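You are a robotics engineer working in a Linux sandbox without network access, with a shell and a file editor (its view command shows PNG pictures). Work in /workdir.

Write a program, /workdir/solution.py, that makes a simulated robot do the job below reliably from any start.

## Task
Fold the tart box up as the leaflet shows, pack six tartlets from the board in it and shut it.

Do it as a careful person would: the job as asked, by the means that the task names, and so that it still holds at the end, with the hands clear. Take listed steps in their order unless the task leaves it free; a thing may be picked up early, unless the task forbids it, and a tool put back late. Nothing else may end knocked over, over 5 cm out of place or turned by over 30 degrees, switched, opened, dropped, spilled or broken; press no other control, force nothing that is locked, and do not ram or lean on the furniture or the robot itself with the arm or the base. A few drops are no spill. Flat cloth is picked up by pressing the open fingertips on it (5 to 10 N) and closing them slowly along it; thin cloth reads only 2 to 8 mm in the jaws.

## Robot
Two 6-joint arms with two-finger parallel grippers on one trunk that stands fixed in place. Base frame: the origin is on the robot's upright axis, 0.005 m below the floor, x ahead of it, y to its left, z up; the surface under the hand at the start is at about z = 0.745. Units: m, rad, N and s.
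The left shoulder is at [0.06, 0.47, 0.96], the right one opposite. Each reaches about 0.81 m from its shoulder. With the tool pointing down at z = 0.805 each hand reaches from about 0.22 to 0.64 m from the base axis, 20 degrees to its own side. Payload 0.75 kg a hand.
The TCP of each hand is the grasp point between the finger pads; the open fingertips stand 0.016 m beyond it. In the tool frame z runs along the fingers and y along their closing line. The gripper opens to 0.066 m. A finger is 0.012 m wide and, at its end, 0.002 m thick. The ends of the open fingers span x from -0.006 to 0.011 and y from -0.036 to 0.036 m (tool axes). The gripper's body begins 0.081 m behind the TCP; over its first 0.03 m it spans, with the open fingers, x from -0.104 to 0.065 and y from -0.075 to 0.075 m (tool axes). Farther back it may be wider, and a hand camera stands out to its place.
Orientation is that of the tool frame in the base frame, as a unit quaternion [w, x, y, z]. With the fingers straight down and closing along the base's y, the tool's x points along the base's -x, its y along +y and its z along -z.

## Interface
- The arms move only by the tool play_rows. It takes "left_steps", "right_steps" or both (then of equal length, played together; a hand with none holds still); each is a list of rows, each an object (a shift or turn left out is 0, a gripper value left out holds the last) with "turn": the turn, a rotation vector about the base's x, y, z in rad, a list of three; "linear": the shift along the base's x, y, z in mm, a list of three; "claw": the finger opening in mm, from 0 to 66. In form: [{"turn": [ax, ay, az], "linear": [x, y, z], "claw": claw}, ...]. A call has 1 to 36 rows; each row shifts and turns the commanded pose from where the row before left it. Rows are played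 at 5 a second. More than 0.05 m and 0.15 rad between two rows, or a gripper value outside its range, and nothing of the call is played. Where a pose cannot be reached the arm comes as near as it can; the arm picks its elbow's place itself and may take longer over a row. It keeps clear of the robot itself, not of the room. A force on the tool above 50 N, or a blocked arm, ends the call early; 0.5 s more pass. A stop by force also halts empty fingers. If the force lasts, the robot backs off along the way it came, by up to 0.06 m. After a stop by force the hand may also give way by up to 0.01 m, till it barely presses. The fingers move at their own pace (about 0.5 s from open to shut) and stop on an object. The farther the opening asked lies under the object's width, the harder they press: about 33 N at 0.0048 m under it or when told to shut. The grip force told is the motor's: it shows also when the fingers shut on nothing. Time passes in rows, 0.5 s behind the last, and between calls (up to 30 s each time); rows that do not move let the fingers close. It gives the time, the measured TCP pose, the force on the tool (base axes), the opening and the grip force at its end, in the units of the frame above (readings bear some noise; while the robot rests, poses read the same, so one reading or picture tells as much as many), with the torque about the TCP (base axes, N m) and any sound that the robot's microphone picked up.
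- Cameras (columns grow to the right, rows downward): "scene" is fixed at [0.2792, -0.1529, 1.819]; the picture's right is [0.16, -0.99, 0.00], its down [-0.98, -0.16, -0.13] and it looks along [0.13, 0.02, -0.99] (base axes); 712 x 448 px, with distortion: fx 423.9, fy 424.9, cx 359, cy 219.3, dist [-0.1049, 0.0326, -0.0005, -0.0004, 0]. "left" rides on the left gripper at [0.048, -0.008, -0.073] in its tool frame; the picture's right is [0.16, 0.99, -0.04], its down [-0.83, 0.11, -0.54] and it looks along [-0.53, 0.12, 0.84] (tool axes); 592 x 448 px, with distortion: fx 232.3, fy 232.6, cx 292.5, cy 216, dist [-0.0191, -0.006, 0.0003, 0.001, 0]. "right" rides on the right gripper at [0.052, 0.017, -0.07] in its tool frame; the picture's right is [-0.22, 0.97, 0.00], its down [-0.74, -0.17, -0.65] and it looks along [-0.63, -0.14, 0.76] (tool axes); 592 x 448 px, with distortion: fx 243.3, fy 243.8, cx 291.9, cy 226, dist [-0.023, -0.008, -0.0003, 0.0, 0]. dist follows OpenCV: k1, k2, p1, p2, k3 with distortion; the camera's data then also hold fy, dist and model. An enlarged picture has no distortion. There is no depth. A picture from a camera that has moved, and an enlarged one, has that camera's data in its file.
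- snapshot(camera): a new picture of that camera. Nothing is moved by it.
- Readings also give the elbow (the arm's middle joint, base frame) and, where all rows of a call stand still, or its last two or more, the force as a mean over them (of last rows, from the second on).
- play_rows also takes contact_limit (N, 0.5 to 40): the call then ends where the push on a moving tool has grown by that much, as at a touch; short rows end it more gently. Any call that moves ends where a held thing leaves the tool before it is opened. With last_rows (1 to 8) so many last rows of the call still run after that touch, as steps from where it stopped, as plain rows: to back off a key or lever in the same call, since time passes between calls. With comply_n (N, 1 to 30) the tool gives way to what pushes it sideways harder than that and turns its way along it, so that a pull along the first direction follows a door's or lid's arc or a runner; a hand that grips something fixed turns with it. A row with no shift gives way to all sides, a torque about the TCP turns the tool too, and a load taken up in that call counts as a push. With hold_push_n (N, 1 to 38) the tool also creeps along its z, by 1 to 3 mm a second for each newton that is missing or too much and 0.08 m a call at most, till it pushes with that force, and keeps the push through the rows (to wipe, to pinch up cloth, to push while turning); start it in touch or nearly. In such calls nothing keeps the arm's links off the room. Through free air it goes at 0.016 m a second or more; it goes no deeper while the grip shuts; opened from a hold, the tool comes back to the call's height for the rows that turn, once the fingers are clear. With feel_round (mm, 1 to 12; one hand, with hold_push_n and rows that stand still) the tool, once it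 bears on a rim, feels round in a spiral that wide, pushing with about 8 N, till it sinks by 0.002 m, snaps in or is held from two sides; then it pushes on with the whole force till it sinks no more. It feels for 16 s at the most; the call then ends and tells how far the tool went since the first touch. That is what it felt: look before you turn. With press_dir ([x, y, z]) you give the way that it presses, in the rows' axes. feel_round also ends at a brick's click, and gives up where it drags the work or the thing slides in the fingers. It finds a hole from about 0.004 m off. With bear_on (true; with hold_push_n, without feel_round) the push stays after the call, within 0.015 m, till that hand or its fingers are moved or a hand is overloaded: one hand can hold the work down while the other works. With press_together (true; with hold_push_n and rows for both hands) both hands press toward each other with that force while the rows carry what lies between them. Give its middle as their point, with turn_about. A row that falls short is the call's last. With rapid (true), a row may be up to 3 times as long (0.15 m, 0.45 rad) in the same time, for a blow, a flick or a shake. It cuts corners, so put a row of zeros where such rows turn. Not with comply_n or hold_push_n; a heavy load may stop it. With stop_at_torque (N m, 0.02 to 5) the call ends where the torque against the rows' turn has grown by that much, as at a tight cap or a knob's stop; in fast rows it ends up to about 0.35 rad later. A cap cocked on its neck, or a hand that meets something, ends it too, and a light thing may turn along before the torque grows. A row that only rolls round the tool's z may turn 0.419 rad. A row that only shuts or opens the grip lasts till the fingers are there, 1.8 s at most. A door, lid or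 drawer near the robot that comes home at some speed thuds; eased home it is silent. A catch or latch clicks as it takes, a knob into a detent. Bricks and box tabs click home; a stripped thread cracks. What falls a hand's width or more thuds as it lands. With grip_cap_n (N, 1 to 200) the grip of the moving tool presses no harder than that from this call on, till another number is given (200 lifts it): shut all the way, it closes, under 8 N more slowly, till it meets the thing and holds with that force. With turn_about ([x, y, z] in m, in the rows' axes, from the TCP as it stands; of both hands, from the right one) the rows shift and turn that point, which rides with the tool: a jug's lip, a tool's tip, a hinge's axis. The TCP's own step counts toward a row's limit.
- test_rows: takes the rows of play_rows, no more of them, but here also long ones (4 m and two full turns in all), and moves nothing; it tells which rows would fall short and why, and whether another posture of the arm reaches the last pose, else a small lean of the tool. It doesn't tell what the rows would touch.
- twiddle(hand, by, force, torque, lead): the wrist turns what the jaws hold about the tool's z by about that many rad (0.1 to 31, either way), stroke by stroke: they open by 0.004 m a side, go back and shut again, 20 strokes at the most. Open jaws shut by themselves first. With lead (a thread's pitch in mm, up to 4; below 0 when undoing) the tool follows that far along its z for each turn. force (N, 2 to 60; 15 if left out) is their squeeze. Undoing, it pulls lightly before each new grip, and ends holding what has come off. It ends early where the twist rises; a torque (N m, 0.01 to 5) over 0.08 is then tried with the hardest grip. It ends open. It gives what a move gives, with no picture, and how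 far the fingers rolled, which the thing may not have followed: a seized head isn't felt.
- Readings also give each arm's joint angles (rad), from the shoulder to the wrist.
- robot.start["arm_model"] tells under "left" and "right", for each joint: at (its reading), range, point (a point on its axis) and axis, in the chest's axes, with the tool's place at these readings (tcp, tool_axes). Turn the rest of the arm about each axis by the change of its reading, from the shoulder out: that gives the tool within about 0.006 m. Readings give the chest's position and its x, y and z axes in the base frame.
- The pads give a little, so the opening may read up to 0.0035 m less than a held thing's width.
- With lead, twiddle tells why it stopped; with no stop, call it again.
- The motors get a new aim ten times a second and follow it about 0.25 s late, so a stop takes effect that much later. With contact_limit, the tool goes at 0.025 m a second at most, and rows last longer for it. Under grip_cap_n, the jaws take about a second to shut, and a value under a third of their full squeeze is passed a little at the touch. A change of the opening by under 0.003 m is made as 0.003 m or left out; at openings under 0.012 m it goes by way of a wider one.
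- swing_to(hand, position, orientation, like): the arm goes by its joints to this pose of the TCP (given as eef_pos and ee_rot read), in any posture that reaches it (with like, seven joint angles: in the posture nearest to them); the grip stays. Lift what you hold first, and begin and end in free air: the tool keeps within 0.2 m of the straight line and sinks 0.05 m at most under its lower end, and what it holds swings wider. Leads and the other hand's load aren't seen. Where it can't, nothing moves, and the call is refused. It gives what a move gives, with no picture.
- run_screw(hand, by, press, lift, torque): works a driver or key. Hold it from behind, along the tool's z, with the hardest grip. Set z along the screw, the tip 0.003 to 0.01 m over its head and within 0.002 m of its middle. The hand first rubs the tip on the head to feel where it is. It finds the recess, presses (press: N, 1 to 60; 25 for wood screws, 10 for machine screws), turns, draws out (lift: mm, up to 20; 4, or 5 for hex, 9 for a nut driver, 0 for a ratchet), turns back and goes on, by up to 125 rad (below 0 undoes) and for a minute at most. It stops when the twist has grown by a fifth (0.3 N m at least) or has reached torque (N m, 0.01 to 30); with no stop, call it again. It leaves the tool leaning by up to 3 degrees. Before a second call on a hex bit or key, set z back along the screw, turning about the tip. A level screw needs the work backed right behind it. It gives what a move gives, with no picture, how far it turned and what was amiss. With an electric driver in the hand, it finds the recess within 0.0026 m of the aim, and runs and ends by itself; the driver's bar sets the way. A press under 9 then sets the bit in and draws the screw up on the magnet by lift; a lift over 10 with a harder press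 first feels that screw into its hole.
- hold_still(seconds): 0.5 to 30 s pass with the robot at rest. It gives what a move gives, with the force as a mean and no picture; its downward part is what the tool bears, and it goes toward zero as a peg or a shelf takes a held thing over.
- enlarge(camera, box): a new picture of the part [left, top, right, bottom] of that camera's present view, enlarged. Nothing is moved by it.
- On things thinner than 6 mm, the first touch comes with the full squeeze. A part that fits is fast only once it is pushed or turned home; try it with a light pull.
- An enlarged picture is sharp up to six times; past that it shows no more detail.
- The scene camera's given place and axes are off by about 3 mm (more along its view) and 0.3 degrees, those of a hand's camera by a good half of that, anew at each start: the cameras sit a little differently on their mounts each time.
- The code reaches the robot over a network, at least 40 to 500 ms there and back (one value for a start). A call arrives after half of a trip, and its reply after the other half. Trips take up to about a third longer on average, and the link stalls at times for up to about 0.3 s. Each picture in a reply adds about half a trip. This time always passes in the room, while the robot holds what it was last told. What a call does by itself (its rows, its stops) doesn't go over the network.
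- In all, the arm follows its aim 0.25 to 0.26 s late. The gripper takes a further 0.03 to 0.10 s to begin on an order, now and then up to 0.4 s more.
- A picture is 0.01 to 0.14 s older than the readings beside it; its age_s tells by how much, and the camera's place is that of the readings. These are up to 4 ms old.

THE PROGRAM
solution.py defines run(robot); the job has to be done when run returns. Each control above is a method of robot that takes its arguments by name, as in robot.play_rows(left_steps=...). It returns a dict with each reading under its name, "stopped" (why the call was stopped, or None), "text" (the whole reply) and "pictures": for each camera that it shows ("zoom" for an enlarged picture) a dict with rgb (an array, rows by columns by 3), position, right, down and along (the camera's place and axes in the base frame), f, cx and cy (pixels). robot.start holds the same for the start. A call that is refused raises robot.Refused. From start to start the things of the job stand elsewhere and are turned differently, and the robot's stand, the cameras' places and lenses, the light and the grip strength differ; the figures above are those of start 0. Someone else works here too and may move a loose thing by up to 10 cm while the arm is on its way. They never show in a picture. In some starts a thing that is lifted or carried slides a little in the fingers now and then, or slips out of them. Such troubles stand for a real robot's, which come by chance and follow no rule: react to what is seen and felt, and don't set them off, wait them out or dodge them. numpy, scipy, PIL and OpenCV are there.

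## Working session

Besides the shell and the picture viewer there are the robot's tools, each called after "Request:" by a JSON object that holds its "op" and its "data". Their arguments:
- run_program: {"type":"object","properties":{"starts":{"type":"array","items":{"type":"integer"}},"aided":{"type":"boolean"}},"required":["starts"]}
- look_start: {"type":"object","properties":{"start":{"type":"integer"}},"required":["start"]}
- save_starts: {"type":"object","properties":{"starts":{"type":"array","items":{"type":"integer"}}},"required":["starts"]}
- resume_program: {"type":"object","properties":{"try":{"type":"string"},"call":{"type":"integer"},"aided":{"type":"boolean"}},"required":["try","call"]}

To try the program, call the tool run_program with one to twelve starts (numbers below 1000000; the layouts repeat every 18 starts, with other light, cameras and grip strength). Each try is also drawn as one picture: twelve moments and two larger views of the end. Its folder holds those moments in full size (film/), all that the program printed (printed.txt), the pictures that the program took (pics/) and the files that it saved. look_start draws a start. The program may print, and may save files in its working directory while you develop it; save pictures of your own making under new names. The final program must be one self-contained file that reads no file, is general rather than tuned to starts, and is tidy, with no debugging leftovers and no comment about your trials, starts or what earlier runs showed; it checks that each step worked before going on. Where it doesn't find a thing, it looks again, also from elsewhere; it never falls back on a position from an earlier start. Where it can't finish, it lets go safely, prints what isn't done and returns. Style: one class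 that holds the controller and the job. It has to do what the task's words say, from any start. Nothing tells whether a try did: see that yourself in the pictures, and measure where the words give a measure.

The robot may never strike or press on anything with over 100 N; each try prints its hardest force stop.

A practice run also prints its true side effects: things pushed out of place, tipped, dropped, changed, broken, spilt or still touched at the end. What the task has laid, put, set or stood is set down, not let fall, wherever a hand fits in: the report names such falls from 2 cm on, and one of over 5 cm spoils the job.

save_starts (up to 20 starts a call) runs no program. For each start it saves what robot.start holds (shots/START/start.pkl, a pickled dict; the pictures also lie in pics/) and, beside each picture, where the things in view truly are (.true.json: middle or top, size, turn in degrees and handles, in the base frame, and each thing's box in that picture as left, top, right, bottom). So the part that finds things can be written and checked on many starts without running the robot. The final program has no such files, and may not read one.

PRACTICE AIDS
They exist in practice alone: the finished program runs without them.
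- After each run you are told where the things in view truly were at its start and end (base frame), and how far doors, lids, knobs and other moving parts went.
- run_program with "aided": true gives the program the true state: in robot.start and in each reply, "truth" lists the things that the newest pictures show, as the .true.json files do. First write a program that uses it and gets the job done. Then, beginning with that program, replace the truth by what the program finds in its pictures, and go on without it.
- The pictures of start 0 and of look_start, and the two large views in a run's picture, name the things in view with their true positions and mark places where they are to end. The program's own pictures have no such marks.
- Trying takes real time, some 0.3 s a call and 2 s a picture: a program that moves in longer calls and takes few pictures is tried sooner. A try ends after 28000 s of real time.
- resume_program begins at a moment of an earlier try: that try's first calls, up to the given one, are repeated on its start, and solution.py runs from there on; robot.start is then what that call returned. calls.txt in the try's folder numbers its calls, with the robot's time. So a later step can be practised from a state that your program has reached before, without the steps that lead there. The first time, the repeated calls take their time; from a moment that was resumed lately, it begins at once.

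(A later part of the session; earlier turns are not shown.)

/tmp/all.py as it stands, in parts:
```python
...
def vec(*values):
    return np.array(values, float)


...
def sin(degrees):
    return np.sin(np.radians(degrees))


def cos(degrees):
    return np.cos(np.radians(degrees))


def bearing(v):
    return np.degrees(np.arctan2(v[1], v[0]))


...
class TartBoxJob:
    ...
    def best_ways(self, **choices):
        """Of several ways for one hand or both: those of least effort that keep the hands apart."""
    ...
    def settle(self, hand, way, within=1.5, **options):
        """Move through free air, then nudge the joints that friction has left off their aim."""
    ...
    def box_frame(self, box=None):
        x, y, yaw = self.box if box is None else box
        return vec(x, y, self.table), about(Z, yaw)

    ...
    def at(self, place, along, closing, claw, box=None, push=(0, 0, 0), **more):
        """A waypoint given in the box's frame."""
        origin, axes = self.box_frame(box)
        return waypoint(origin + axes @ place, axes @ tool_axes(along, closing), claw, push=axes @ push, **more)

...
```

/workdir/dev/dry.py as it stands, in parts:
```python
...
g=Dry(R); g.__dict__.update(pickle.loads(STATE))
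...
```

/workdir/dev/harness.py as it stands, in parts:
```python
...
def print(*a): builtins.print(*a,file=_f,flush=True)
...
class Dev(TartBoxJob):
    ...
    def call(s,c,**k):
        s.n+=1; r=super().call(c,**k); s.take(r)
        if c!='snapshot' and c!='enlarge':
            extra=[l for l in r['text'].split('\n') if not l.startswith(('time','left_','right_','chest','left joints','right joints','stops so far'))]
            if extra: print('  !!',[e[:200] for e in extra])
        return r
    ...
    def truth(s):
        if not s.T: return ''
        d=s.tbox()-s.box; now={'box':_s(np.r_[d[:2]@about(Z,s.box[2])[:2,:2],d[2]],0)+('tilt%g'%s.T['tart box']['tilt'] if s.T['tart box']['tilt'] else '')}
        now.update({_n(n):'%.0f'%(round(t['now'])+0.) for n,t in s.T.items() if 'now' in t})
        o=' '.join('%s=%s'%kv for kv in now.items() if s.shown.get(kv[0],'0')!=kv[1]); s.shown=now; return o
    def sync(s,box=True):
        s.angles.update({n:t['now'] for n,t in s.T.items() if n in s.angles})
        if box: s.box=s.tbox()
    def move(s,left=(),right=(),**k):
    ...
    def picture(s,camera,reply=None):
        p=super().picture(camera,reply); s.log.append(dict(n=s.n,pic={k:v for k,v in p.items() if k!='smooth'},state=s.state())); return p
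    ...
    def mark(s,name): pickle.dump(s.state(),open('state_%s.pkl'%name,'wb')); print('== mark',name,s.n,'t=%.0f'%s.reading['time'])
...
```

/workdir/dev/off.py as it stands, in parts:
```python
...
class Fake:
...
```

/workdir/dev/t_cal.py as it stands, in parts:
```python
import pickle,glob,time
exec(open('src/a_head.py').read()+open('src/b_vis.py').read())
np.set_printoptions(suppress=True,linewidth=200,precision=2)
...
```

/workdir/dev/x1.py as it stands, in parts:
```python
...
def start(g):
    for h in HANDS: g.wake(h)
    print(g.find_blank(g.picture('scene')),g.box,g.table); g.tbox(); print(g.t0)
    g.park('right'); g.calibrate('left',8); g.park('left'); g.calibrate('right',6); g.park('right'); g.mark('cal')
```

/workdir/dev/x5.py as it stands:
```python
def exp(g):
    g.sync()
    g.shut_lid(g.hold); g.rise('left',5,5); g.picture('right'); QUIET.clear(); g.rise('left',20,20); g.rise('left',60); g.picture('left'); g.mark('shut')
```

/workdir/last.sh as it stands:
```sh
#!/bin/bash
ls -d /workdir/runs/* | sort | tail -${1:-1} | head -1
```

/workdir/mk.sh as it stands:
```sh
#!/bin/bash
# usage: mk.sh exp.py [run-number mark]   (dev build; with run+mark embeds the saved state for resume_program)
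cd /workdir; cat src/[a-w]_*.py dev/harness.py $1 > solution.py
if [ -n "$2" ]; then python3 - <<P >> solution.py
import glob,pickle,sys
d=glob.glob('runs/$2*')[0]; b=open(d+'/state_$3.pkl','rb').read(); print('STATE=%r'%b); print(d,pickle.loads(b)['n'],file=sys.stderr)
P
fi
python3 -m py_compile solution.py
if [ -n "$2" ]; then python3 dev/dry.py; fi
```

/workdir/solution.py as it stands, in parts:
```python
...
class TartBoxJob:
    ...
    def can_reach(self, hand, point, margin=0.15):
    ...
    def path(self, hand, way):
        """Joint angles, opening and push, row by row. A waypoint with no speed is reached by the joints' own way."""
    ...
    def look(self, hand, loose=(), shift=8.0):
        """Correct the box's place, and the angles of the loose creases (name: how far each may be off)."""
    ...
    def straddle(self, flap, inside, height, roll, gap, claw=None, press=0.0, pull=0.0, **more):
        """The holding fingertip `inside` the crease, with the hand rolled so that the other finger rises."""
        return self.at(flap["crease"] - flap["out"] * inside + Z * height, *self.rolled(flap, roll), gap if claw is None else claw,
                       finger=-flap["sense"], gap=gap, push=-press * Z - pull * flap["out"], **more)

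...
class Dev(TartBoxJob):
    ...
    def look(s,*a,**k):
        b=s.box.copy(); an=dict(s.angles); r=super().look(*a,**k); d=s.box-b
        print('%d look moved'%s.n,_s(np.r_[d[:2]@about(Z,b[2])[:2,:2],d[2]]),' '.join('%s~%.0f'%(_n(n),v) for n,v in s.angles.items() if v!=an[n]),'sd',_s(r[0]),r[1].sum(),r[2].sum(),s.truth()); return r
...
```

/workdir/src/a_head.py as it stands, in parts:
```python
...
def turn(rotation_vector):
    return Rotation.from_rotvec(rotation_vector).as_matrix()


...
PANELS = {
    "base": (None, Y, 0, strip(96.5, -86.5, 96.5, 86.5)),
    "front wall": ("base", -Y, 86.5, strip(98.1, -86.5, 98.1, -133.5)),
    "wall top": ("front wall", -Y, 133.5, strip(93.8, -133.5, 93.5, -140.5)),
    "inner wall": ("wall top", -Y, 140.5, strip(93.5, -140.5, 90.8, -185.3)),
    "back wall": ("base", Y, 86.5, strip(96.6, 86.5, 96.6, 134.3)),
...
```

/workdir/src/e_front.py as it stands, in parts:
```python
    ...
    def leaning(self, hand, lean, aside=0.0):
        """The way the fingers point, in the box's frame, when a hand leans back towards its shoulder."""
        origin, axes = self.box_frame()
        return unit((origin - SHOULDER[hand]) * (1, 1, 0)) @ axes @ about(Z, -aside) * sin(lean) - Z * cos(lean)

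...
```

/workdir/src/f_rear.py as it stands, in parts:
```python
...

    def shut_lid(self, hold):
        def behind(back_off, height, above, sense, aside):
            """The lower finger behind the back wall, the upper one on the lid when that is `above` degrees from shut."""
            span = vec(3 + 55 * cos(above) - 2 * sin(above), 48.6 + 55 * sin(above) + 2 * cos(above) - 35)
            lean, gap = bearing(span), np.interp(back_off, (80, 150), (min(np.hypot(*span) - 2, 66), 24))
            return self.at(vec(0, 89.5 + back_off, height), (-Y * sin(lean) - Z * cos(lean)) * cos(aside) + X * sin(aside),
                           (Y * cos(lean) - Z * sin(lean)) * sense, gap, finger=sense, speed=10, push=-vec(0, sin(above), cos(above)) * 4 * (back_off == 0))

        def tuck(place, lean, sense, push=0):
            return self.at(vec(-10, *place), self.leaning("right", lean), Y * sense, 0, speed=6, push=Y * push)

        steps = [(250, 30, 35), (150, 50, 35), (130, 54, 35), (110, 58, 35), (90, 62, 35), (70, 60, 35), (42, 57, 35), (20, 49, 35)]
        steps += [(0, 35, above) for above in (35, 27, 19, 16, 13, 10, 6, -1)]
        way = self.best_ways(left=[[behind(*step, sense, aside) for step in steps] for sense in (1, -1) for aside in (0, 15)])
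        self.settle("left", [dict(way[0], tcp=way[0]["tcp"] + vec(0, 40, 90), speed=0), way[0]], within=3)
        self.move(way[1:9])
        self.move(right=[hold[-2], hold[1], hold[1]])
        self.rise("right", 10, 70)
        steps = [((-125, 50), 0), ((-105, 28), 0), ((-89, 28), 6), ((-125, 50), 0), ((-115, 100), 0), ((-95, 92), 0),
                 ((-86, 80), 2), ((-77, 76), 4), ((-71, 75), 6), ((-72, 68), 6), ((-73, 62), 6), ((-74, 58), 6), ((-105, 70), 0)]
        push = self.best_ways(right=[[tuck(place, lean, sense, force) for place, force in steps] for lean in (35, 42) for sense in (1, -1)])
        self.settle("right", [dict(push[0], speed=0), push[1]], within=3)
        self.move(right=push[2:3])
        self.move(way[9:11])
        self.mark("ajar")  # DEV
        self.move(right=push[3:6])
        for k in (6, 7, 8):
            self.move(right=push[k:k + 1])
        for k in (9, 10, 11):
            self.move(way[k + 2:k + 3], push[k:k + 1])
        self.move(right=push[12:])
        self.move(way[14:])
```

```bash
cd /workdir && cat $(./last.sh)/out.txt; ls $(./last.sh) $(./last.sh)/film $(./last.sh)/pics
```

```text
246 shut_lid: L(-4.5 338.3 27.7)(-4.5 320.0 46.1) F(-4 -2 3) g24.0/0 box=(0 0 0) bw=24
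247 shut_lid: L(1.3 340.3 31.3)(1.4 321.9 49.7) F(0 0 -4) g24.0/0 
248 shut_lid: L(2.6 89.2 34.7)(2.5 42.6 81.0) F(-3 4 4) g63.7/0 box=(-0 -1 0) lbe=91 bw=91 rbe=91 l=54
249 shut_lid: R(-99.8 -50.1 32.8) F(-0 -1 2) g29.8/0 box=(-1 -3 0) lbe=90 bw=90 rbe=90
250 rise: R(-95.8 -90.2 102.6) F(5 10 -2) g29.8/0 box=(-1 -5 0) lf=45 l=52
251 shut_lid: R(-11.1 -105.7 22.4) F(-4 -9 2) g0.0/26 
252 shut_lid: R(-7.0 -107.2 24.2) F(-1 -1 -3) g0.0/26 
253 shut_lid: R(-7.8 -106.4 25.6) F(3 7 -3) g0.0/26 
254 shut_lid: R(-11.8 -106.4 23.9) F(0 -1 -3) g0.0/26 
255 shut_lid: R(-9.6 -94.5 20.3) F(-8 -25 3) g0.0/26 box=(-0 -5 0) fw=90 bw=91 l=48
256 shut_lid: L(7.1 96.2 48.7)(7.0 40.7 84.0) F(-10 13 20) g63.7/1 box=(4 -6 -1) fw=89 l=49
== mark ajar 256 t=644
257 shut_lid: R(-12.3 -96.7 88.3) F(-6 -13 1) g0.0/25 box=(2 -9 -1) bw=90 lf=42 l=58
258 shut_lid: R(-11.7 -89.6 73.1) F(-6 -14 0) g0.0/26 lf=69
259 shut_lid: R(-11.5 -80.3 66.9) F(-6 -18 -1) g0.0/26 box=(2 -9 0) lf=87 l=57
260 shut_lid: R(-11.1 -73.5 66.7) F(-6 -18 -2) g0.0/26 bw=91 lf=97 l=55
261 shut_lid: L(5.6 88.1 45.8)(4.9 33.1 77.3) F(-5 6 12) g61.4/2 R(-11.7 -74.0 63.3) F(1 -4 -1) g0.0/26 box=(3 -9 0) bw=90 lf=102 l=58
262 shut_lid: L(5.8 87.8 45.3)(4.9 31.7 74.1) F(-3 4 10) g61.1/1 R(-11.7 -72.8 60.3) F(0 -3 1) g0.0/26 lf=108 l=62
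263 shut_lid: L(5.6 87.3 44.7)(5.0 30.0 71.0) F(-5 6 11) g61.1/1 R(-12.6 -75.3 53.5) F(1 -1 -1) g0.0/26 box=(3 -9 -1) l=65
264 shut_lid: R(-7.8 -106.6 69.1) F(5 11 -3) g0.0/26 lf=58 l=67
265 shut_lid: L(7.3 90.6 42.6)(7.6 32.4 57.9) F(-4 6 12) g58.2/0 box=(6 -8 1)tilt1 lbe=89 bw=86 rbe=89 lf=10 l=85 rlw=93
266 rise: L(5.7 63.7 54.5) F(3 -0 -2) g58.2/0 box=(6 -6 1) lf=24 l=80
268 rise: L(1.4 67.9 92.9) F(0 -0 -3) g57.9/0 box=(5 -18 1) lbe=88 bw=74 rbe=88 l=58 llw=93
269 rise: L(1.9 69.3 153.3) F(1 -1 -3) g58.2/0 box=(5 -20 1) bw=62 lf=25 l=52
== mark shut 270 t=664
== mark end 270 t=664
/workdir/runs/064_start12:
calls.txt
film
film.png
log.pkl
out.txt
pics
printed.txt
solution.py
state_ajar.pkl
state_end.pkl
state_shut.pkl

/workdir/runs/064_start12/film:
00_612s.png
01_612s.png
02_612s.png
03_649s.png
04_649s.png
05_649s.png
06_649s.png
07_649s.png
08_649s.png
09_664s.png
10_664s.png
11_664s.png

/workdir/runs/064_start12/pics:
327_right.json
327_right.png
330_left.json
330_left.png
```

View /workdir/runs/064_start12/film.png

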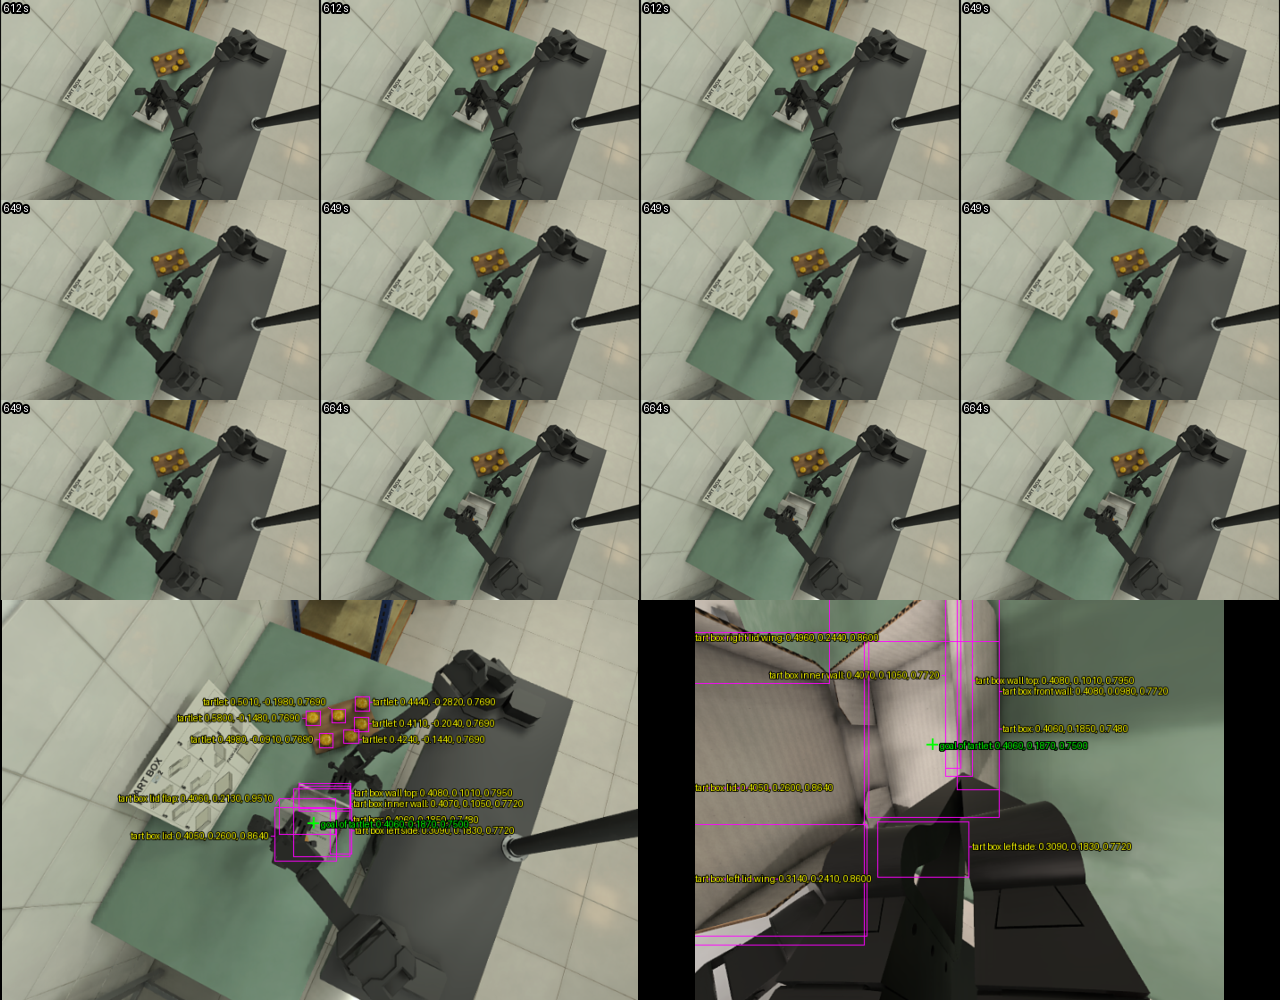

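```bash
cd /workdir && python3 - <<'P'
s=open('src/f_rear.py').read()
i=s.index("    def shut_lid")
s=s[:i]+'''    def shut_lid(self, hold):
        def behind(back_off, height, above, force, sense, aside):
            """The lower finger behind the back wall, the upper one on the lid when that is `above` degrees from shut."""
            span = vec(3 + 55 * cos(above) - 2 * sin(above), 48.6 + 55 * sin(above) + 2 * cos(above) - 35)
            lean, gap = bearing(span), np.interp(back_off, (80, 150), (min(np.hypot(*span) - 2, 66), 24))
            return self.at(vec(0, 89.5 + back_off, height), (-Y * sin(lean) - Z * cos(lean)) * cos(aside) + X * sin(aside),
                           (Y * cos(lean) - Z * sin(lean)) * sense, gap, finger=sense, speed=10, push=-vec(0, sin(above), cos(above)) * force)

        def tuck(place, lean, sense, push=0):
            return self.at(vec(-10, *place), self.leaning("right", lean), X * sense, 0, speed=6, push=Y * push)

        steps = [(*place, 35, 0) for place in ((250, 30), (150, 50), (130, 54), (110, 58), (90, 62), (70, 60), (42, 57), (20, 49))]
        steps += [(0, 35, above, force) for above, force in ((35, 4), (27, 4), (19, 4), (14, 6), (9, 9), (4, 10), (-1, 12), (-1, 0))]
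        steps += [(8, 42, -1, 0), (15, 90, -1, 0)]
        way = self.best_ways(left=[[behind(*step, sense, aside) for step in steps] for sense in (1, -1) for aside in (0, 15)])
        self.settle("left", [dict(way[0], tcp=way[0]["tcp"] + vec(0, 40, 90), speed=0), way[0]], within=3)
        self.move(way[1:9])
        origin, axes = self.box_frame()
        self.move(right=[hold[-2], hold[1], hold[1], dict(hold[1], tcp=hold[1]["tcp"] + axes @ vec(0, -16, 22)),
                         dict(hold[1], tcp=hold[1]["tcp"] + axes @ vec(0, -90, 25))])
        self.move(way[9:11])
        self.mark("ajar")  # DEV
        steps = [((-130, 110), 0), ((-95, 95), 0), ((-86, 80), 2), ((-77, 75), 4), ((-72, 70), 5), ((-73, 56), 4), ((-105, 70), 0)]
        push = self.best_ways(right=[[tuck(place, lean, sense, force) for place, force in steps] for lean in (28, 35, 42) for sense in (1, -1)])
        self.settle("right", [dict(push[0], speed=0), push[1]], within=3)
        self.picture("right")
        for k in (2, 3, 4, 5):
            self.move(right=push[k:k + 1])
        for k in (11, 12, 13):
            self.move(way[k:k + 1])
        self.move(right=push[6:])
        self.move(way[14:15])
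        self.move(way[15:17])
        self.move(way[17:])
'''
open('src/f_rear.py','w').write(s)
open('dev/x5.py','w').write('''def exp(g):
    g.sync()
    g.shut_lid(g.hold); g.picture('right'); g.call('hold_still',seconds=10); print(g.truth()); g.mark('shut')
''')
P
./mk.sh dev/x5.py 062 up
```

```text
dry okruns/062_start12 245
```

Request:
{"op": "resume_program", "data": {"try": "062_start12", "call": 245, "aided": true}}

```text
start 12: the program ran to its end; ended at 666 s after 22 calls; force stops 0; side effects: none; picture: runs/065_start12/film.png
truly, at the start (base frame, m): tart box middle [0.401, 0.203, 0.748], turned 17.0 degrees; tartlet middle [0.444, -0.282, 0.769], turned -179.0 degrees; tart box inside top [0.4, 0.205, 0.75], turned 17.0 degrees; tartlet middle [0.501, -0.198, 0.769], turned -59.0 degrees; tartlet middle [0.411, -0.204, 0.769], turned -67.0 degrees; tartlet middle [0.58, -0.148, 0.769], turned 57.0 degrees; tartlet middle [0.498, -0.091, 0.769], turned -15.0 degrees; tartlet middle [0.424, -0.144, 0.769], turned 8.0 degrees; tart box left front ear middle [0.319, 0.06, 0.748], turned to -0.0 degrees (shut 90.0, open 0.0); board middle [0.479, -0.18, 0.753], turned -45.0 degrees; tart box left side middle [0.286, 0.168, 0.748], turned to 0.0 degrees (shut 90.0, open 0.0); tart box front wall middle [0.433, 0.098, 0.748], turned to -0.0 degrees (shut 90.0, open 0.0); tart box wall top middle [0.441, 0.072, 0.748], turned to -0.0 degrees (shut 90.0, open 0.0); tart box inner wall middle [0.449, 0.047, 0.748], turned to 0.0 degrees (shut 90.0, open 0.0); tart box left back ear middle [0.254, 0.272, 0.748], turned to 0.0 degrees (shut 90.0, open 0.0); tart box right front ear middle [0.549, 0.131, 0.748], turned to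 -0.0 degrees (shut 90.0, open 0.0)
truly, at the end (base frame, m): tart box middle [0.399, 0.203, 0.748], turned -2.0 degrees; tartlet middle [0.444, -0.282, 0.769], turned -179.0 degrees; tart box inside top [0.399, 0.205, 0.75], turned -2.0 degrees; tartlet middle [0.501, -0.198, 0.769], turned -59.0 degrees; tartlet middle [0.411, -0.204, 0.769], turned -67.0 degrees; tartlet middle [0.58, -0.148, 0.769], turned 57.0 degrees; tartlet middle [0.498, -0.091, 0.769], turned -15.0 degrees; tartlet middle [0.424, -0.144, 0.769], turned 8.0 degrees; tart box wall top middle [0.396, 0.12, 0.795], turned to 86.0 degrees (shut 90.0, open 0.0); tart box front wall middle [0.396, 0.117, 0.772], turned to 89.4 degrees (shut 90.0, open 0.0); tart box inner wall middle [0.396, 0.124, 0.772], turned to 93.1 degrees (shut 90.0, open 0.0); tart box lid flap middle [0.396, 0.128, 0.77], turned to 85.5 degrees (shut 90.0, open 0.0); tart box back wall middle [0.402, 0.291, 0.772], turned to 87.7 degrees (shut 90.0, open 0.0); tart box lid middle [0.399, 0.21, 0.792], turned to 94.2 degrees (shut 90.0, open 0.0); tart box right back ear middle [0.472, 0.284, 0.772], turned to 89.9 degrees (shut 90.0, open 0.0); tart box left back ear middle [0.332, 0.289, 0.772], turned to 89.9 degrees (shut 90.0, open 0.0)
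truly, parts that move: tart box left front ear turns from 90 (shut) to 0 (open) degrees: -0 at the start, -0 to -0 on the way, -0 at the end; tart box left side turns from 90 (shut) to 0 (open) degrees: 0 at the start, 0 to 88.9 on the way, 88.9 at the end; tart box front wall turns from 90 (shut) to 0 (open) degrees: -0 at the start, -0 to 89.4 on the way, 89.4 at the end; tart box wall top turns from 90 (shut) to 0 (open) degrees: -0 at the start, -0 to 86 on the way, 86 at the end; tart box inner wall turns from 90 (shut) to 0 (open) degrees: 0 at the start, 0 to 93.1 on the way, 93.1 at the end; tart box left back ear turns from 90 (shut) to 0 (open) degrees: 0 at the start, 0 to 91.3 on the way, 89.9 at the end; tart box right front ear turns from 90 (shut) to 0 (open) degrees: -0 at the start, -0 to -0 on the way, -0 at the end; tart box lid flap turns from 90 (shut) to 0 (open) degrees: 57.8 at the start, 54.1 to 113.1 on the way, 85.5 at the end
```

```bash
cd /workdir && cat $(./last.sh)/out.txt
```

```text
246 shut_lid: L(-4.5 338.3 27.7)(-4.5 320.0 46.1) F(-4 -2 3) g24.0/0 box=(0 0 0) bw=24
247 shut_lid: L(1.3 340.3 31.3)(1.4 321.9 49.7) F(0 0 -4) g24.0/0 
248 shut_lid: L(1.9 89.1 33.8)(2.2 42.6 80.2) F(-3 4 4) g63.7/0 box=(-0 -1 0) lbe=91 bw=91 rbe=91 l=55
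249 shut_lid: R(-97.9 -140.7 59.8) F(4 8 -3) g29.8/0 box=(-1 -4 0) lbe=90 bw=90 rbe=90 l=54
250 shut_lid: L(1.3 88.5 34.8)(1.0 32.5 69.2) F(-0 1 -1) g63.7/0 box=(-1 -5 0) lf=54 l=68
== mark ajar 250 t=635
251 shut_lid: R(-9.8 -96.8 90.6) F(-5 -12 2) g0.0/26 lf=59 l=69
252 shut_lid: R(-10.8 -96.7 90.5) F(4 5 -3) g0.0/26 
253 shut_lid: R(-11.4 -94.7 93.4) F(2 6 -3) g0.0/26 lf=58
255 shut_lid: R(-11.4 -85.2 79.6) F(-6 -14 1) g0.0/26 box=(-1 -2 0) bw=89 lf=79 l=74
256 shut_lid: R(-8.0 -77.6 74.8) F(-6 -18 2) g0.0/26 box=(-1 1 -1) lbe=89 bw=86 rbe=89 lf=86 l=80
257 shut_lid: R(-13.8 -69.8 68.4) F(-4 -13 1) g0.0/26 box=(-2 0 -2) lf=111 l=77
258 shut_lid: R(-14.8 -69.9 56.6) F(1 0 2) g0.0/26 box=(-2 -1 -2) lf=110 l=76
259 shut_lid: L(2.6 89.6 37.1)(2.7 33.4 66.5) F(-1 5 4) g61.4/1 bw=88 lf=111 l=75
260 shut_lid: L(2.7 92.2 36.9)(2.5 33.7 61.4) F(-1 3 4) g61.4/1 bw=86 lf=113 l=82
261 shut_lid: L(2.4 91.1 39.6)(2.8 33.2 59.3) F(-7 8 20) g59.2/3 lf=112 l=83
262 shut_lid: R(-8.6 -105.2 73.0) F(6 11 -2) g0.0/26 box=(-2 -2 -2) bw=87 lf=89 l=90
263 shut_lid: L(0.1 90.8 33.5)(0.5 31.7 48.1) F(-0 2 8) g58.9/1 lbe=90 bw=88 rbe=90 lf=86 l=93
264 shut_lid: L(0.5 99.0 43.3)(1.0 40.2 57.9) F(4 -4 -3) g58.6/0 l=94
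265 shut_lid: L(0.9 105.6 92.1)(1.2 46.7 106.3) F(1 -1 -2) g58.6/0 

== mark shut 267 t=666
== mark end 267 t=666
```

View /workdir/runs/065_start12/film.png

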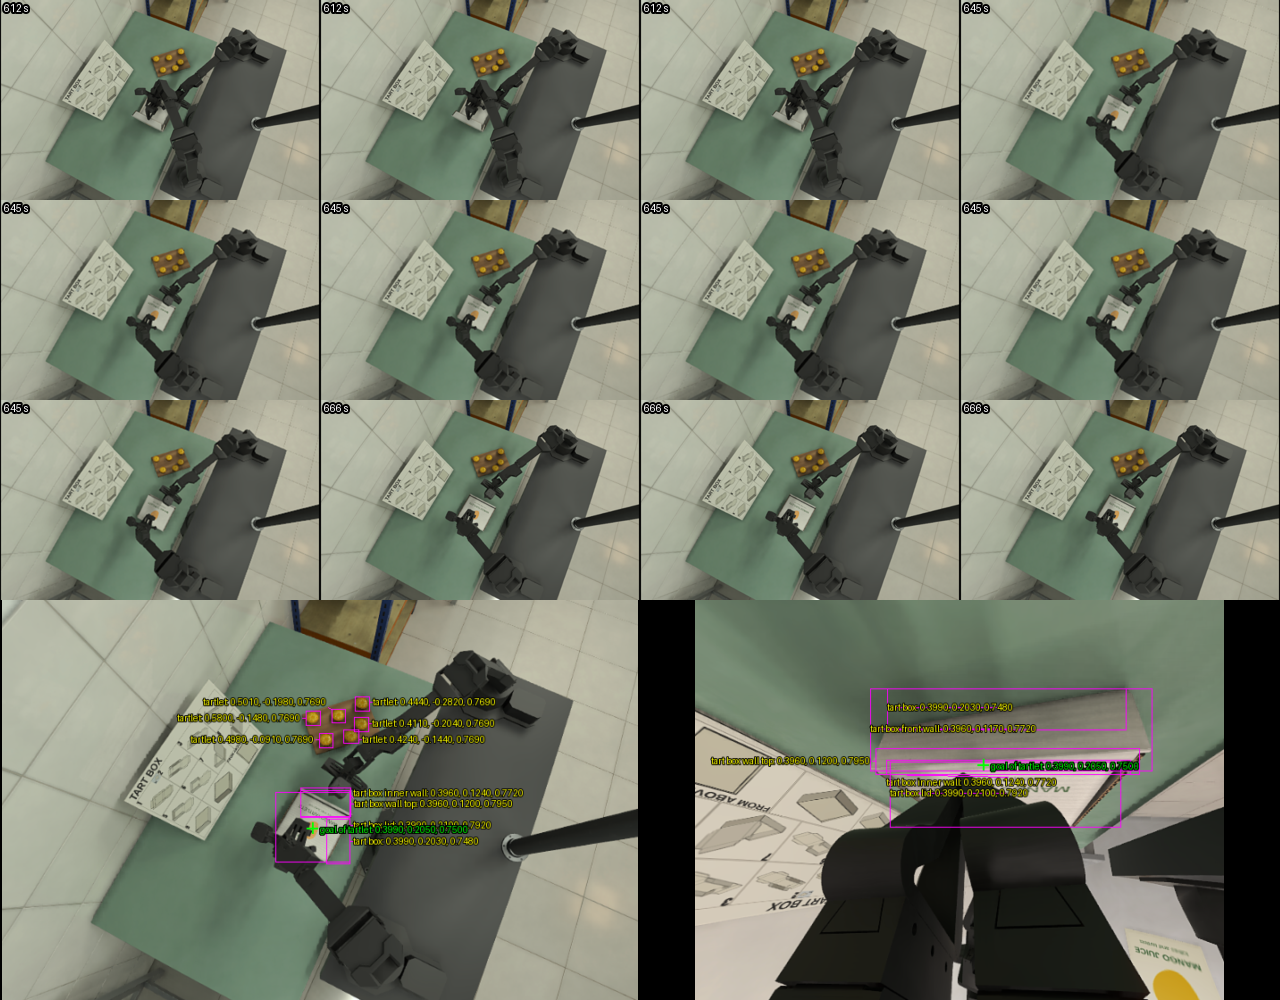

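```bash
cd /workdir; ls start0/pics; python3 - <<'P'
import json
d=json.load(open('/workdir/shots/12/pics/'+[f for f in __import__('os').listdir('/workdir/shots/12/pics') if 'scene.true' in f][0]))
for t in (d if isinstance(d,list) else d['things'])[:5]: print(t)
P
```

```text
000_left.json
000_left.png
000_right.json
000_right.png
000_scene.json
000_scene.png
{'name': 'tart box', 'centre': [0.401, 0.203, 0.748], 'size': [0.193, 0.173, 0.003], 'yaw': 17.0, 'tilt': 0, 'foot_top_z': [0.747, 0.75], 'box': [311, 221, 384, 287]}
{'name': 'tartlet', 'centre': [0.444, -0.282, 0.769], 'size': [0.05, 0.05, 0.022], 'yaw': -179.0, 'tilt': 0, 'foot_top_z': [0.759, 0.78], 'box': [395, 108, 411, 124]}
{'name': 'tart box inside', 'top': [0.4, 0.205, 0.75], 'size': [0.166, 0.136], 'yaw': 17.0}
{'name': 'tartlet', 'centre': [0.501, -0.198, 0.769], 'size': [0.05, 0.05, 0.022], 'yaw': -59.0, 'tilt': 0, 'foot_top_z': [0.759, 0.78], 'box': [369, 122, 384, 137]}
{'name': 'tartlet', 'centre': [0.411, -0.204, 0.769], 'size': [0.05, 0.05, 0.022], 'yaw': -67.0, 'tilt': 0, 'foot_top_z': [0.759, 0.78], 'box': [394, 131, 410, 147]}
```

```bash
cd /workdir && cat dev/off.py dev/ov.py /tmp/lay.py; cp /tmp/lay.py dev/lay.py; python3 /tmp/lay.py; nproc; free -g
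```

```text
import pickle,glob,time,json,sys
for _f in sorted(glob.glob('/workdir/src/[a-w]_*.py')): globals().setdefault('_src',[]).append(open(_f).read())
open('/tmp/all.py','w').write(''.join(_src)); exec(compile(''.join(_src),'/tmp/all.py','exec'))
np.set_printoptions(suppress=True,linewidth=200,precision=2)
class Fake:
    def __init__(s,i):
        s.start=pickle.load(open(f'/workdir/shots/{i}/start.pkl','rb')); T=json.load(open(f'/workdir/shots/{i}/pics/000_scene.true.json')); s.T=T if isinstance(T,list) else T['things']
        b=[t for t in s.T if t['name']=='tart box'][0]; s.box=vec(b['centre'][0]*1000,b['centre'][1]*1000,b['yaw']); s.table=b['foot_top_z'][0]*1000
# overlay: python3 dev/ov.py run n1 n2 ...   (model after the look, on the picture of call n)
exec(open('/workdir/dev/off.py').read())
def job(e):
    j=TartBoxJob.__new__(TartBoxJob); j.__dict__.update(pickle.loads(pickle.dumps(e['state']))); p=dict(e['pic']); p['smooth']=cv2.GaussianBlur(p['rgb'].astype(np.float32),(0,0),.7); return j,p
def draw(j,p,k=2):
    o=cv2.resize(p['rgb'],None,fx=k,fy=k,interpolation=cv2.INTER_CUBIC); eye,ax=j.seen_from_box(j.camera(p)); m=match_outline(p,eye,ax,j.angles,5)
    if m:
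        P=project(p,(place_points(panel_frames(j.angles),m['panel'],m['flat'])-eye)@ax)
        for u,v in zip(P,m['pixel']): cv2.circle(o,tuple(np.round((v+.5)*k-.5).astype(int).tolist()),1,(0,0,255),-1); cv2.circle(o,tuple(np.round((u+.5)*k-.5).astype(int).tolist()),1,(255,0,0),-1)
    return o
def logs(run): return {e['n']:e for e in pickle.load(open(glob.glob(f'/workdir/runs/{run}*/log.pkl')[0],'rb'))}
import sys; sys.path.insert(0,'/workdir/dev')
from off import *
import json,glob
tiles=[]
for i in range(18):
    g=TartBoxJob(Fake(i)); p=g.picture('scene',g.robot.start)
    v=g.top_view(p)[::-1,::-1].clip(0,255).astype(np.uint8).copy()
    def px(x,y): return (int(round(v.shape[1]-1-(y+600)/4)),int(round(v.shape[0]-1-(x-60)/4)))
    cv2.circle(v,px(60,470),590//4,(255,0,0),1); cv2.circle(v,px(60,-470),720//4,(0,0,255),1); cv2.circle(v,px(60,-470),590//4,(0,0,255),1)
    cv2.drawMarker(v,px(397,265),(255,0,255),0,6)
    v=v[30:200,40:370].copy(); cv2.putText(v,str(i),(3,14),0,.5,(255,255,0),1); tiles.append(v)
im=np.vstack([np.hstack(tiles[r*3:r*3+3]) for r in range(6)]); cv2.imwrite('/tmp/lay.png',cv2.resize(im[...,::-1],None,fx=1.4,fy=1.4))
2
               total        used        free      shared  buff/cache   available
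Mem:               3           0           3           0           0           3
Swap:              0           0           0
```

View /tmp/lay.png

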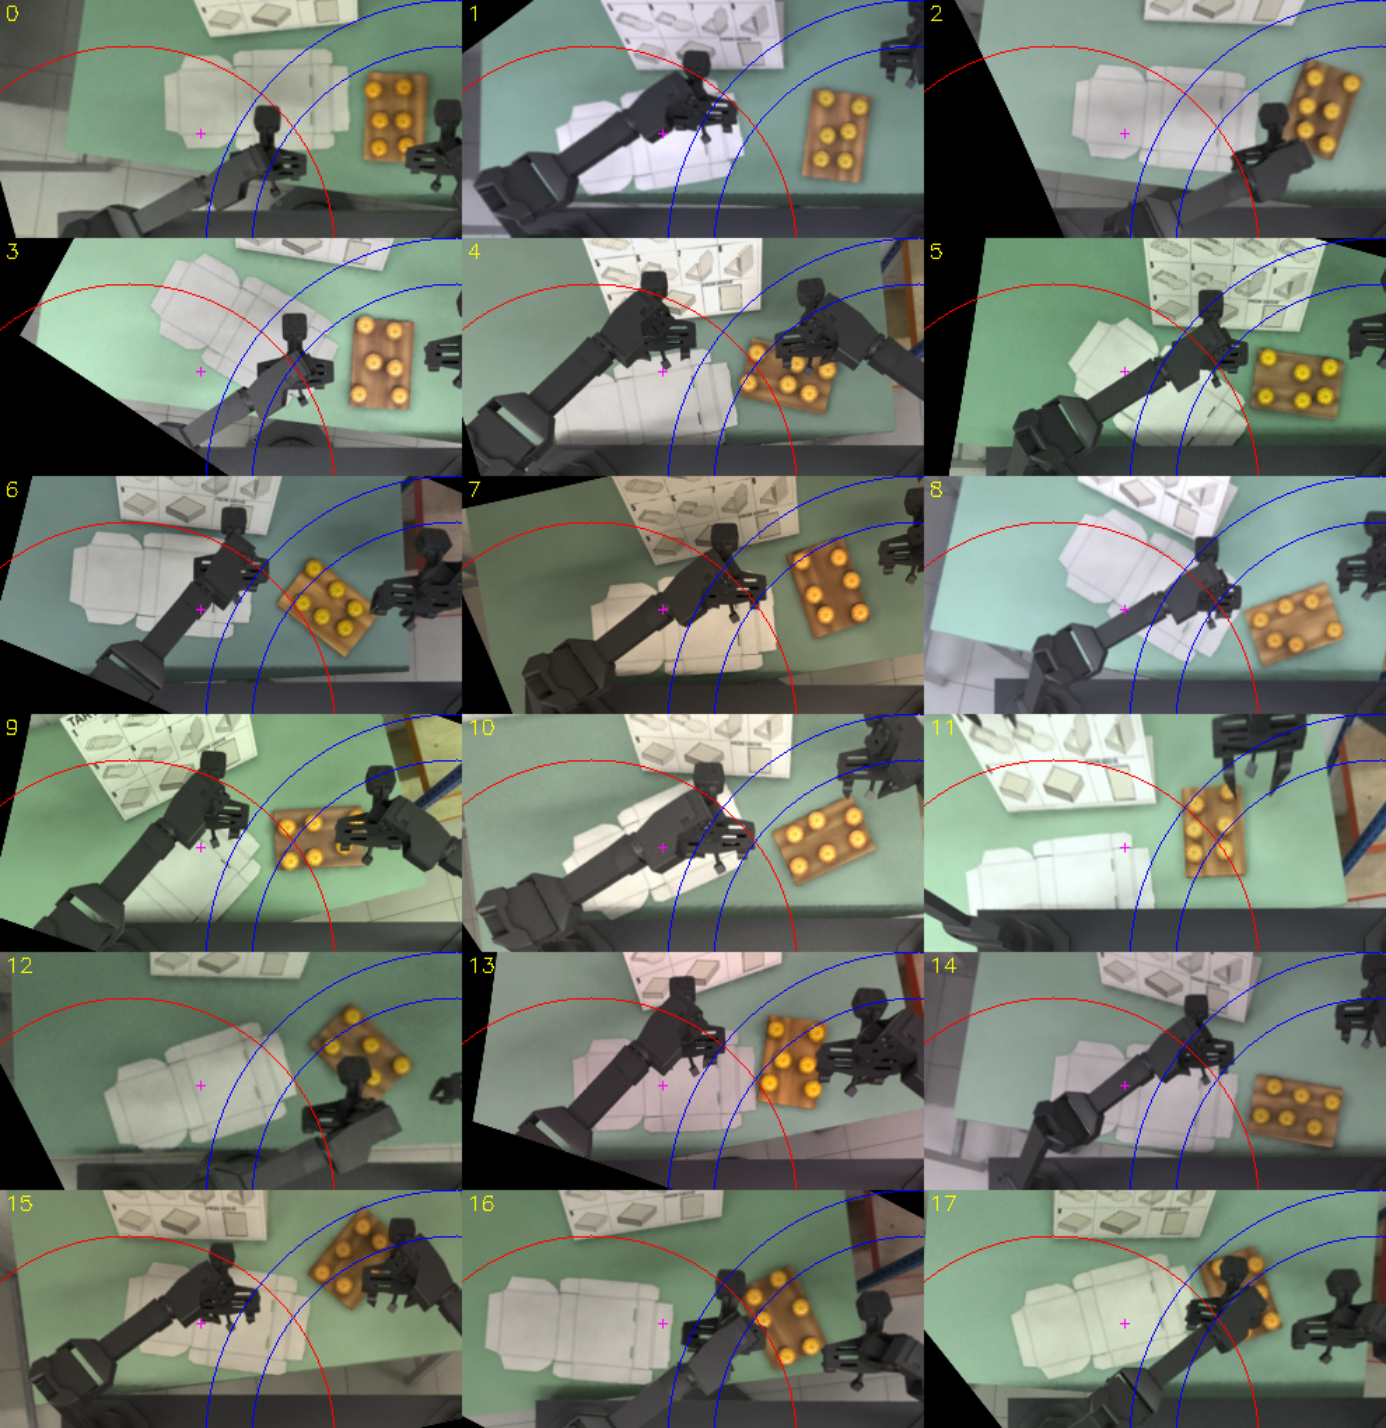

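```bash
cd /workdir
tail -12 runs/062*/solution.py | cut -c1-260 | head -11
python3 - <<'P'
s=open('src/a_head.py').read()
s=s.replace("return Rotation.from_rotvec(rotation_vector).as_matrix()","return cv2.Rodrigues(np.asarray(rotation_vector, float))[0]")
open('src/a_head.py','w').write(s)
P
cat > /tmp/f1.py <<'P'
import sys; sys.path.insert(0,'/workdir/dev')
from off import *
for i in range(18):
    F=Fake(i); g=TartBoxJob(F); g.box=F.box; g.table=F.table; o='%2d %s cam%s'%(i,F.box.round(),(np.array(F.start['pictures']['scene']['position'])*1000).round())
    for name,L in (('left side',47),('right side',47),('lid flap',39)):
        _,out,crease,_=PANELS[name]; best=(-1,)
        for along in (0,30,-30,55,-55):
          for skew in (0,12,-12,24,-24):
            for sense in (1,-1):
                f=dict(name=name,out=out,length=L,crease=out*crease+abs(np.cross(out,Z))*along,sense=sense,skew=skew); top=-1
                for roll in range(0,43,6):
                    if not g.can_reach('left',g.straddle(f,16,3,roll,66-roll/2,press=30,pull=4),0.1): break
                    top=roll
                if top>best[0]: best=(top,along,skew,sense)
        o+=' %s'%(best,)
    lf=[t for t in F.T if 'leaf' in t['name']]
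    print(o,F.table,[(t['centre'],t['yaw']) for t in lf])
P
time python3 /tmp/f1.py
```

```text
    except Exception: print(traceback.format_exc()[-700:])
    finally: g.mark('end'); pickle.dump(g.log,open('log.pkl','wb'))
QUIET|={'let_go','bend','rise'}
def exp(g):
    g.sync(); b=g.angles['back wall']; g.rise('left',30)
    g.by_flap([*np.linspace((b,0),(1,115),14),*np.linspace((1,115),(1,62),8)]); g.rise('left',20); g.sync()
    for sg in (1,-1):
        f=g.flap(SIDES[sg]+' lid wing',38.6,229); g.bend(f,174); g.rise('left',20)
    g.sync(); g.mark('flat'); a=g.angles['lid flap']=g.angles['lid flap'] if g.angles['lid flap']>30 else 62
    g.by_flap([*np.linspace((1,a),(85,a),12),*np.linspace((85,a),(35,a),8)]); g.mark('up')
    g.shut_lid(g.hold); g.rise('left',5,5); g.picture('right'); QUIET.clear(); g.rise('left',20,20); g.rise('left',60); g.picture('left'); g.mark('shut')
 0 [489.  26.   1.] cam[ 279. -153. 1819.] (42, 30, -24, 1) (-1,) (42, 0, 0, 1) 745.0 []
 1 [391. 235.  10.] cam[ 109. -222. 1808.] (42, 0, 0, 1) (42, 0, 0, 1) (42, 0, 0, 1) 740.0 []
 2 [428.  78.  -5.] cam[ 234.  305. 1766.] (42, 0, 0, 1) (24, 0, 24, -1) (42, 0, 0, 1) 744.0 []
 3 [477.  78. -29.] cam[ 294.   18. 1826.] (36, 0, -24, 1) (-1,) (42, 0, 0, 1) 748.0 []
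 4 [302. 248.  10.] cam[  60.   78. 1780.] (-1,) (42, 0, 0, 1) (42, 0, -12, 1) 742.0 []
 5 [286. 109. -36.] cam[ 107.   41. 1784.] (-1,) (42, 30, -12, 1) (42, 0, 0, 1) 733.0 []
 6 [462. 301.  -6.] cam[ 140.  293. 1769.] (42, 0, 0, 1) (42, 0, -12, 1) (42, 0, 0, 1) 734.0 []
 7 [356. 135.   5.] cam[ 151.  -54. 1790.] (-1,) (42, 0, 0, 1) (42, 0, 0, 1) 741.0 []
 8 [432. 131. -31.] cam[ -66.   90. 2089.] (42, 0, 0, 1) (-1,) (42, 0, 0, 1) 742.0 []
 9 [326. 290.  47.] cam[ 108.  160. 1851.] (42, 0, 12, -1) (42, 0, 0, 1) (-1,) 747.0 []
10 [417. 221.  24.] cam[  59.  -75. 1780.] (42, 0, 0, 1) (42, 0, 0, 1) (42, 0, 0, 1) 738.0 []
11 [281. 369.   6.] cam[-134.    6. 1496.] (-1,) (42, 0, -12, 1) (42, 0, 0, 1) 747.0 [([0.6, 0.385, 0.88], -87.0)]
12 [401. 203.  17.] cam[ 279.  364. 1834.] (42, 0, 0, 1) (42, 0, 0, 1) (42, 0, 0, 1) 747.0 []
13 [410. 185.   2.] cam[ 120.  156. 1741.] (42, 0, 0, 1) (42, 0, 0, 1) (42, 0, 0, 1) 733.0 []
14 [361. 138.  -7.] cam[ -48. -113. 2097.] (42, 55, -24, 1) (42, 0, 0, 1) (42, 0, 0, 1) 741.0 []
15 [407. 137.  -8.] cam[ -28.  -60. 2065.] (42, 0, 0, 1) (42, 0, 0, 1) (42, 0, 0, 1) 732.0 []
16 [372. 431.  -5.] cam[ 213.  293. 1874.] (42, 0, -12, 1) (42, 0, 24, -1) (42, 0, 0, 1) 749.0 []
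17 [432. 257.  14.] cam[  85.  526. 2066.] (42, 0, 0, 1) (42, 0, 0, 1) (42, 0, 0, 1) 731.0 []
real	0m4.317s
user	0m4.368s
sys	0m0.060s
```

```bash
cd /workdir && for f in $(ls runs/*/pics/*zoom*.json | head -40 | sed -n '1p;2p;3p;12p'); do echo $f; cat $f | tr -d ' \n' | cut -c1-500; echo; done; grep -h enlarge runs/00*/calls.txt | head -5; python3 - <<'P'
import pickle
for i in range(18):
    p=pickle.load(open(f'/workdir/shots/{i}/start.pkl','rb'))['pictures']; print(i,p['scene']['rgb'].shape,round(p['scene']['f']),round(p['left']['f']),end='; ')
P
grep -h "pry" runs/028*/out.txt | head -20
```

```text
runs/001_start0/pics/001_zoom.json
{"position":[0.2792,-0.1529,1.819],"right":[0.1579,-0.9874,0.0],"down":[-0.9789,-0.1566,-0.131],"along":[0.1293,0.0207,-0.9914],"f":1387.8,"cx":506.3,"cy":759.4,"age_s":0.039}

runs/001_start0/pics/002_zoom.json
{"position":[0.2792,-0.1529,1.819],"right":[0.1579,-0.9874,0.0],"down":[-0.9789,-0.1566,-0.131],"along":[0.1293,0.0207,-0.9914],"f":2748.3,"cx":968.6,"cy":1483.5,"age_s":0.046}

runs/001_start0/pics/003_zoom.json
{"position":[0.2792,-0.1529,1.819],"right":[0.1579,-0.9874,0.0],"down":[-0.9789,-0.1566,-0.131],"along":[0.1293,0.0207,-0.9914],"f":2794.0,"cx":331.7,"cy":1496.9,"age_s":0.062}

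runs/004_start0/pics/006_zoom.json
{"position":[0.2792,-0.1529,1.819],"right":[0.1579,-0.9874,0.0],"down":[-0.9789,-0.1566,-0.131],"along":[0.1293,0.0207,-0.9914],"f":2693.2,"cx":542.0,"cy":621.9,"age_s":0.054}

1 0.2 s enlarge
2 0.8 s enlarge
3 1.3 s enlarge
4 1.9 s enlarge
5 2.5 s enlarge
0 (448, 712, 3) 424 232; 1 (448, 712, 3) 443 228; 2 (448, 712, 3) 409 184; 3 (448, 712, 3) 519 193; 4 (448, 712, 3) 557 247; 5 (448, 712, 3) 511 202; 6 (448, 712, 3) 574 197; 7 (448, 712, 3) 533 192; 8 (448, 712, 3) 568 189; 9 (448, 712, 3) 557 202; 10 (448, 712, 3) 500 188; 11 (448, 712, 3) 390 183; 12 (448, 712, 3) 363 182; 13 (448, 712, 3) 516 220; 14 (448, 712, 3) 574 227; 15 (448, 712, 3) 568 209; 16 (448, 712, 3) 479 264; 17 (448, 712, 3) 531 180; 
```

```bash
cd /workdir && grep -n "enlarge" runs/001*/solution.py runs/004*/solution.py | cut -c1-250; python3 -c "
from PIL import Image; import glob
for f in sorted(glob.glob('runs/*/pics/*zoom*.png'))[:14]: print(Image.open(f).size,end=' ')"; sed -n 1,30p runs/028*/out.txt | cut -c1-170; cat runs/025*/out.txt | head -8 | cut -c1-260
```

```text
runs/001_start0/solution.py:8:        r=robot.enlarge(camera="scene",box=box)
runs/004_start0/solution.py:81:    def zoom(s,c,box,tag=''): r=s.robot.enlarge(camera=c,box=[int(b) for b in box]); s.note(tag,r); return r['pictures']['zoom']
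(712, 449) (712, 449) (712, 449) (712, 449) (712, 449) (712, 449) (712, 449) (712, 449) (712, 449) (712, 449) (712, 449) (712, 449) (712, 449) (712, 449) 40 look moved (-0.3 0.2 -0.3)  sd (0.2 0.6 0.1) 105 0 box=(0 -0 0)
7 2 -2.2 30 [A78.5 B144.7 th0.0 s-1.5 G5 F5,28][A78.3 B143.7 th10.0 s-0.9 G12 F3,25][A78.4 B143.9 th10.3 s-0.8 G7 F5,24][A78.4 B143.7 th11.2 s-0.6 G7 F7,24][A78.4 B143.7 
54 look moved (-0.3 -0.4 -0.1)  sd (0.2 0.6 0.1) 105 0 box=(1 0 0)
9 4 -2.2 30 [A79.4 B144.3 th0.5 s-1.3 G9 F11,27][A79.1 B143.6 th10.2 s-1.4 G7 F10,28][A79.3 B143.4 th10.9 s-1.4 G7 F8,28][A79.3 B143.4 th12.0 s-1.3 G7 F10,27][A79.3 B143.
71 look moved (-0.5 -0.4 0.2)  sd (0.2 0.5 0.1) 103 0 box=(0 1 0) rs=1
18 6 -2.2 30 [A78.2 B143.5 th1.2 s-1.9 G16 F12,26][A77.9 B142.7 th11.2 s-1.7 G16 F12,25][A77.9 B142.6 th12.1 s-1.6 G16 F13,25][A77.9 B142.5 th13.1 s-2.0 G16 F10,25][A78.1
== mark end 89 t=169
(np.int64(331), np.int64(16)) [402.7 197.   17.4] 751.2168850202689
[ 1.7 -6.   0.4]
left [-1.   0.3 -0.2  3.6  2.7 -0.1  9.3 -8.1  4.3  0.7  0.8  1.7  0.2 -0.1 -0. ] [0.  0.1 0.1 0.  0.  0.2 0.2 0.2 0.4 0.2 0.2 0.2 0.  0.  0.2] 1376 163
right [ -1.6  -0.   -0.2   5.2   1.6  -0.1   7.1 -12.1   4.2   0.5  -0.6  -1.9   0.1  -0.2   0. ] [0.1 0.1 0.1 0.  0.  0.2 0.9 0.4 1.1 0.2 0.2 0.5 0.  0.  0.2] 1165 81
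== mark cal 37 t=82
39 look moved (-0.1 -0.1 -0.3)  sd (0.2 0.5 0.1) 106 0 box=(0 0 0)
40 hold_down: L(80.0 0.5 8.0)(147.9 1.0 5.7) F(-1 0 2) g65.9/0 
41 hold_down: L(79.3 0.1 1.5)(146.9 0.3 -0.9) F(6 -4 35) g65.6/0 
```

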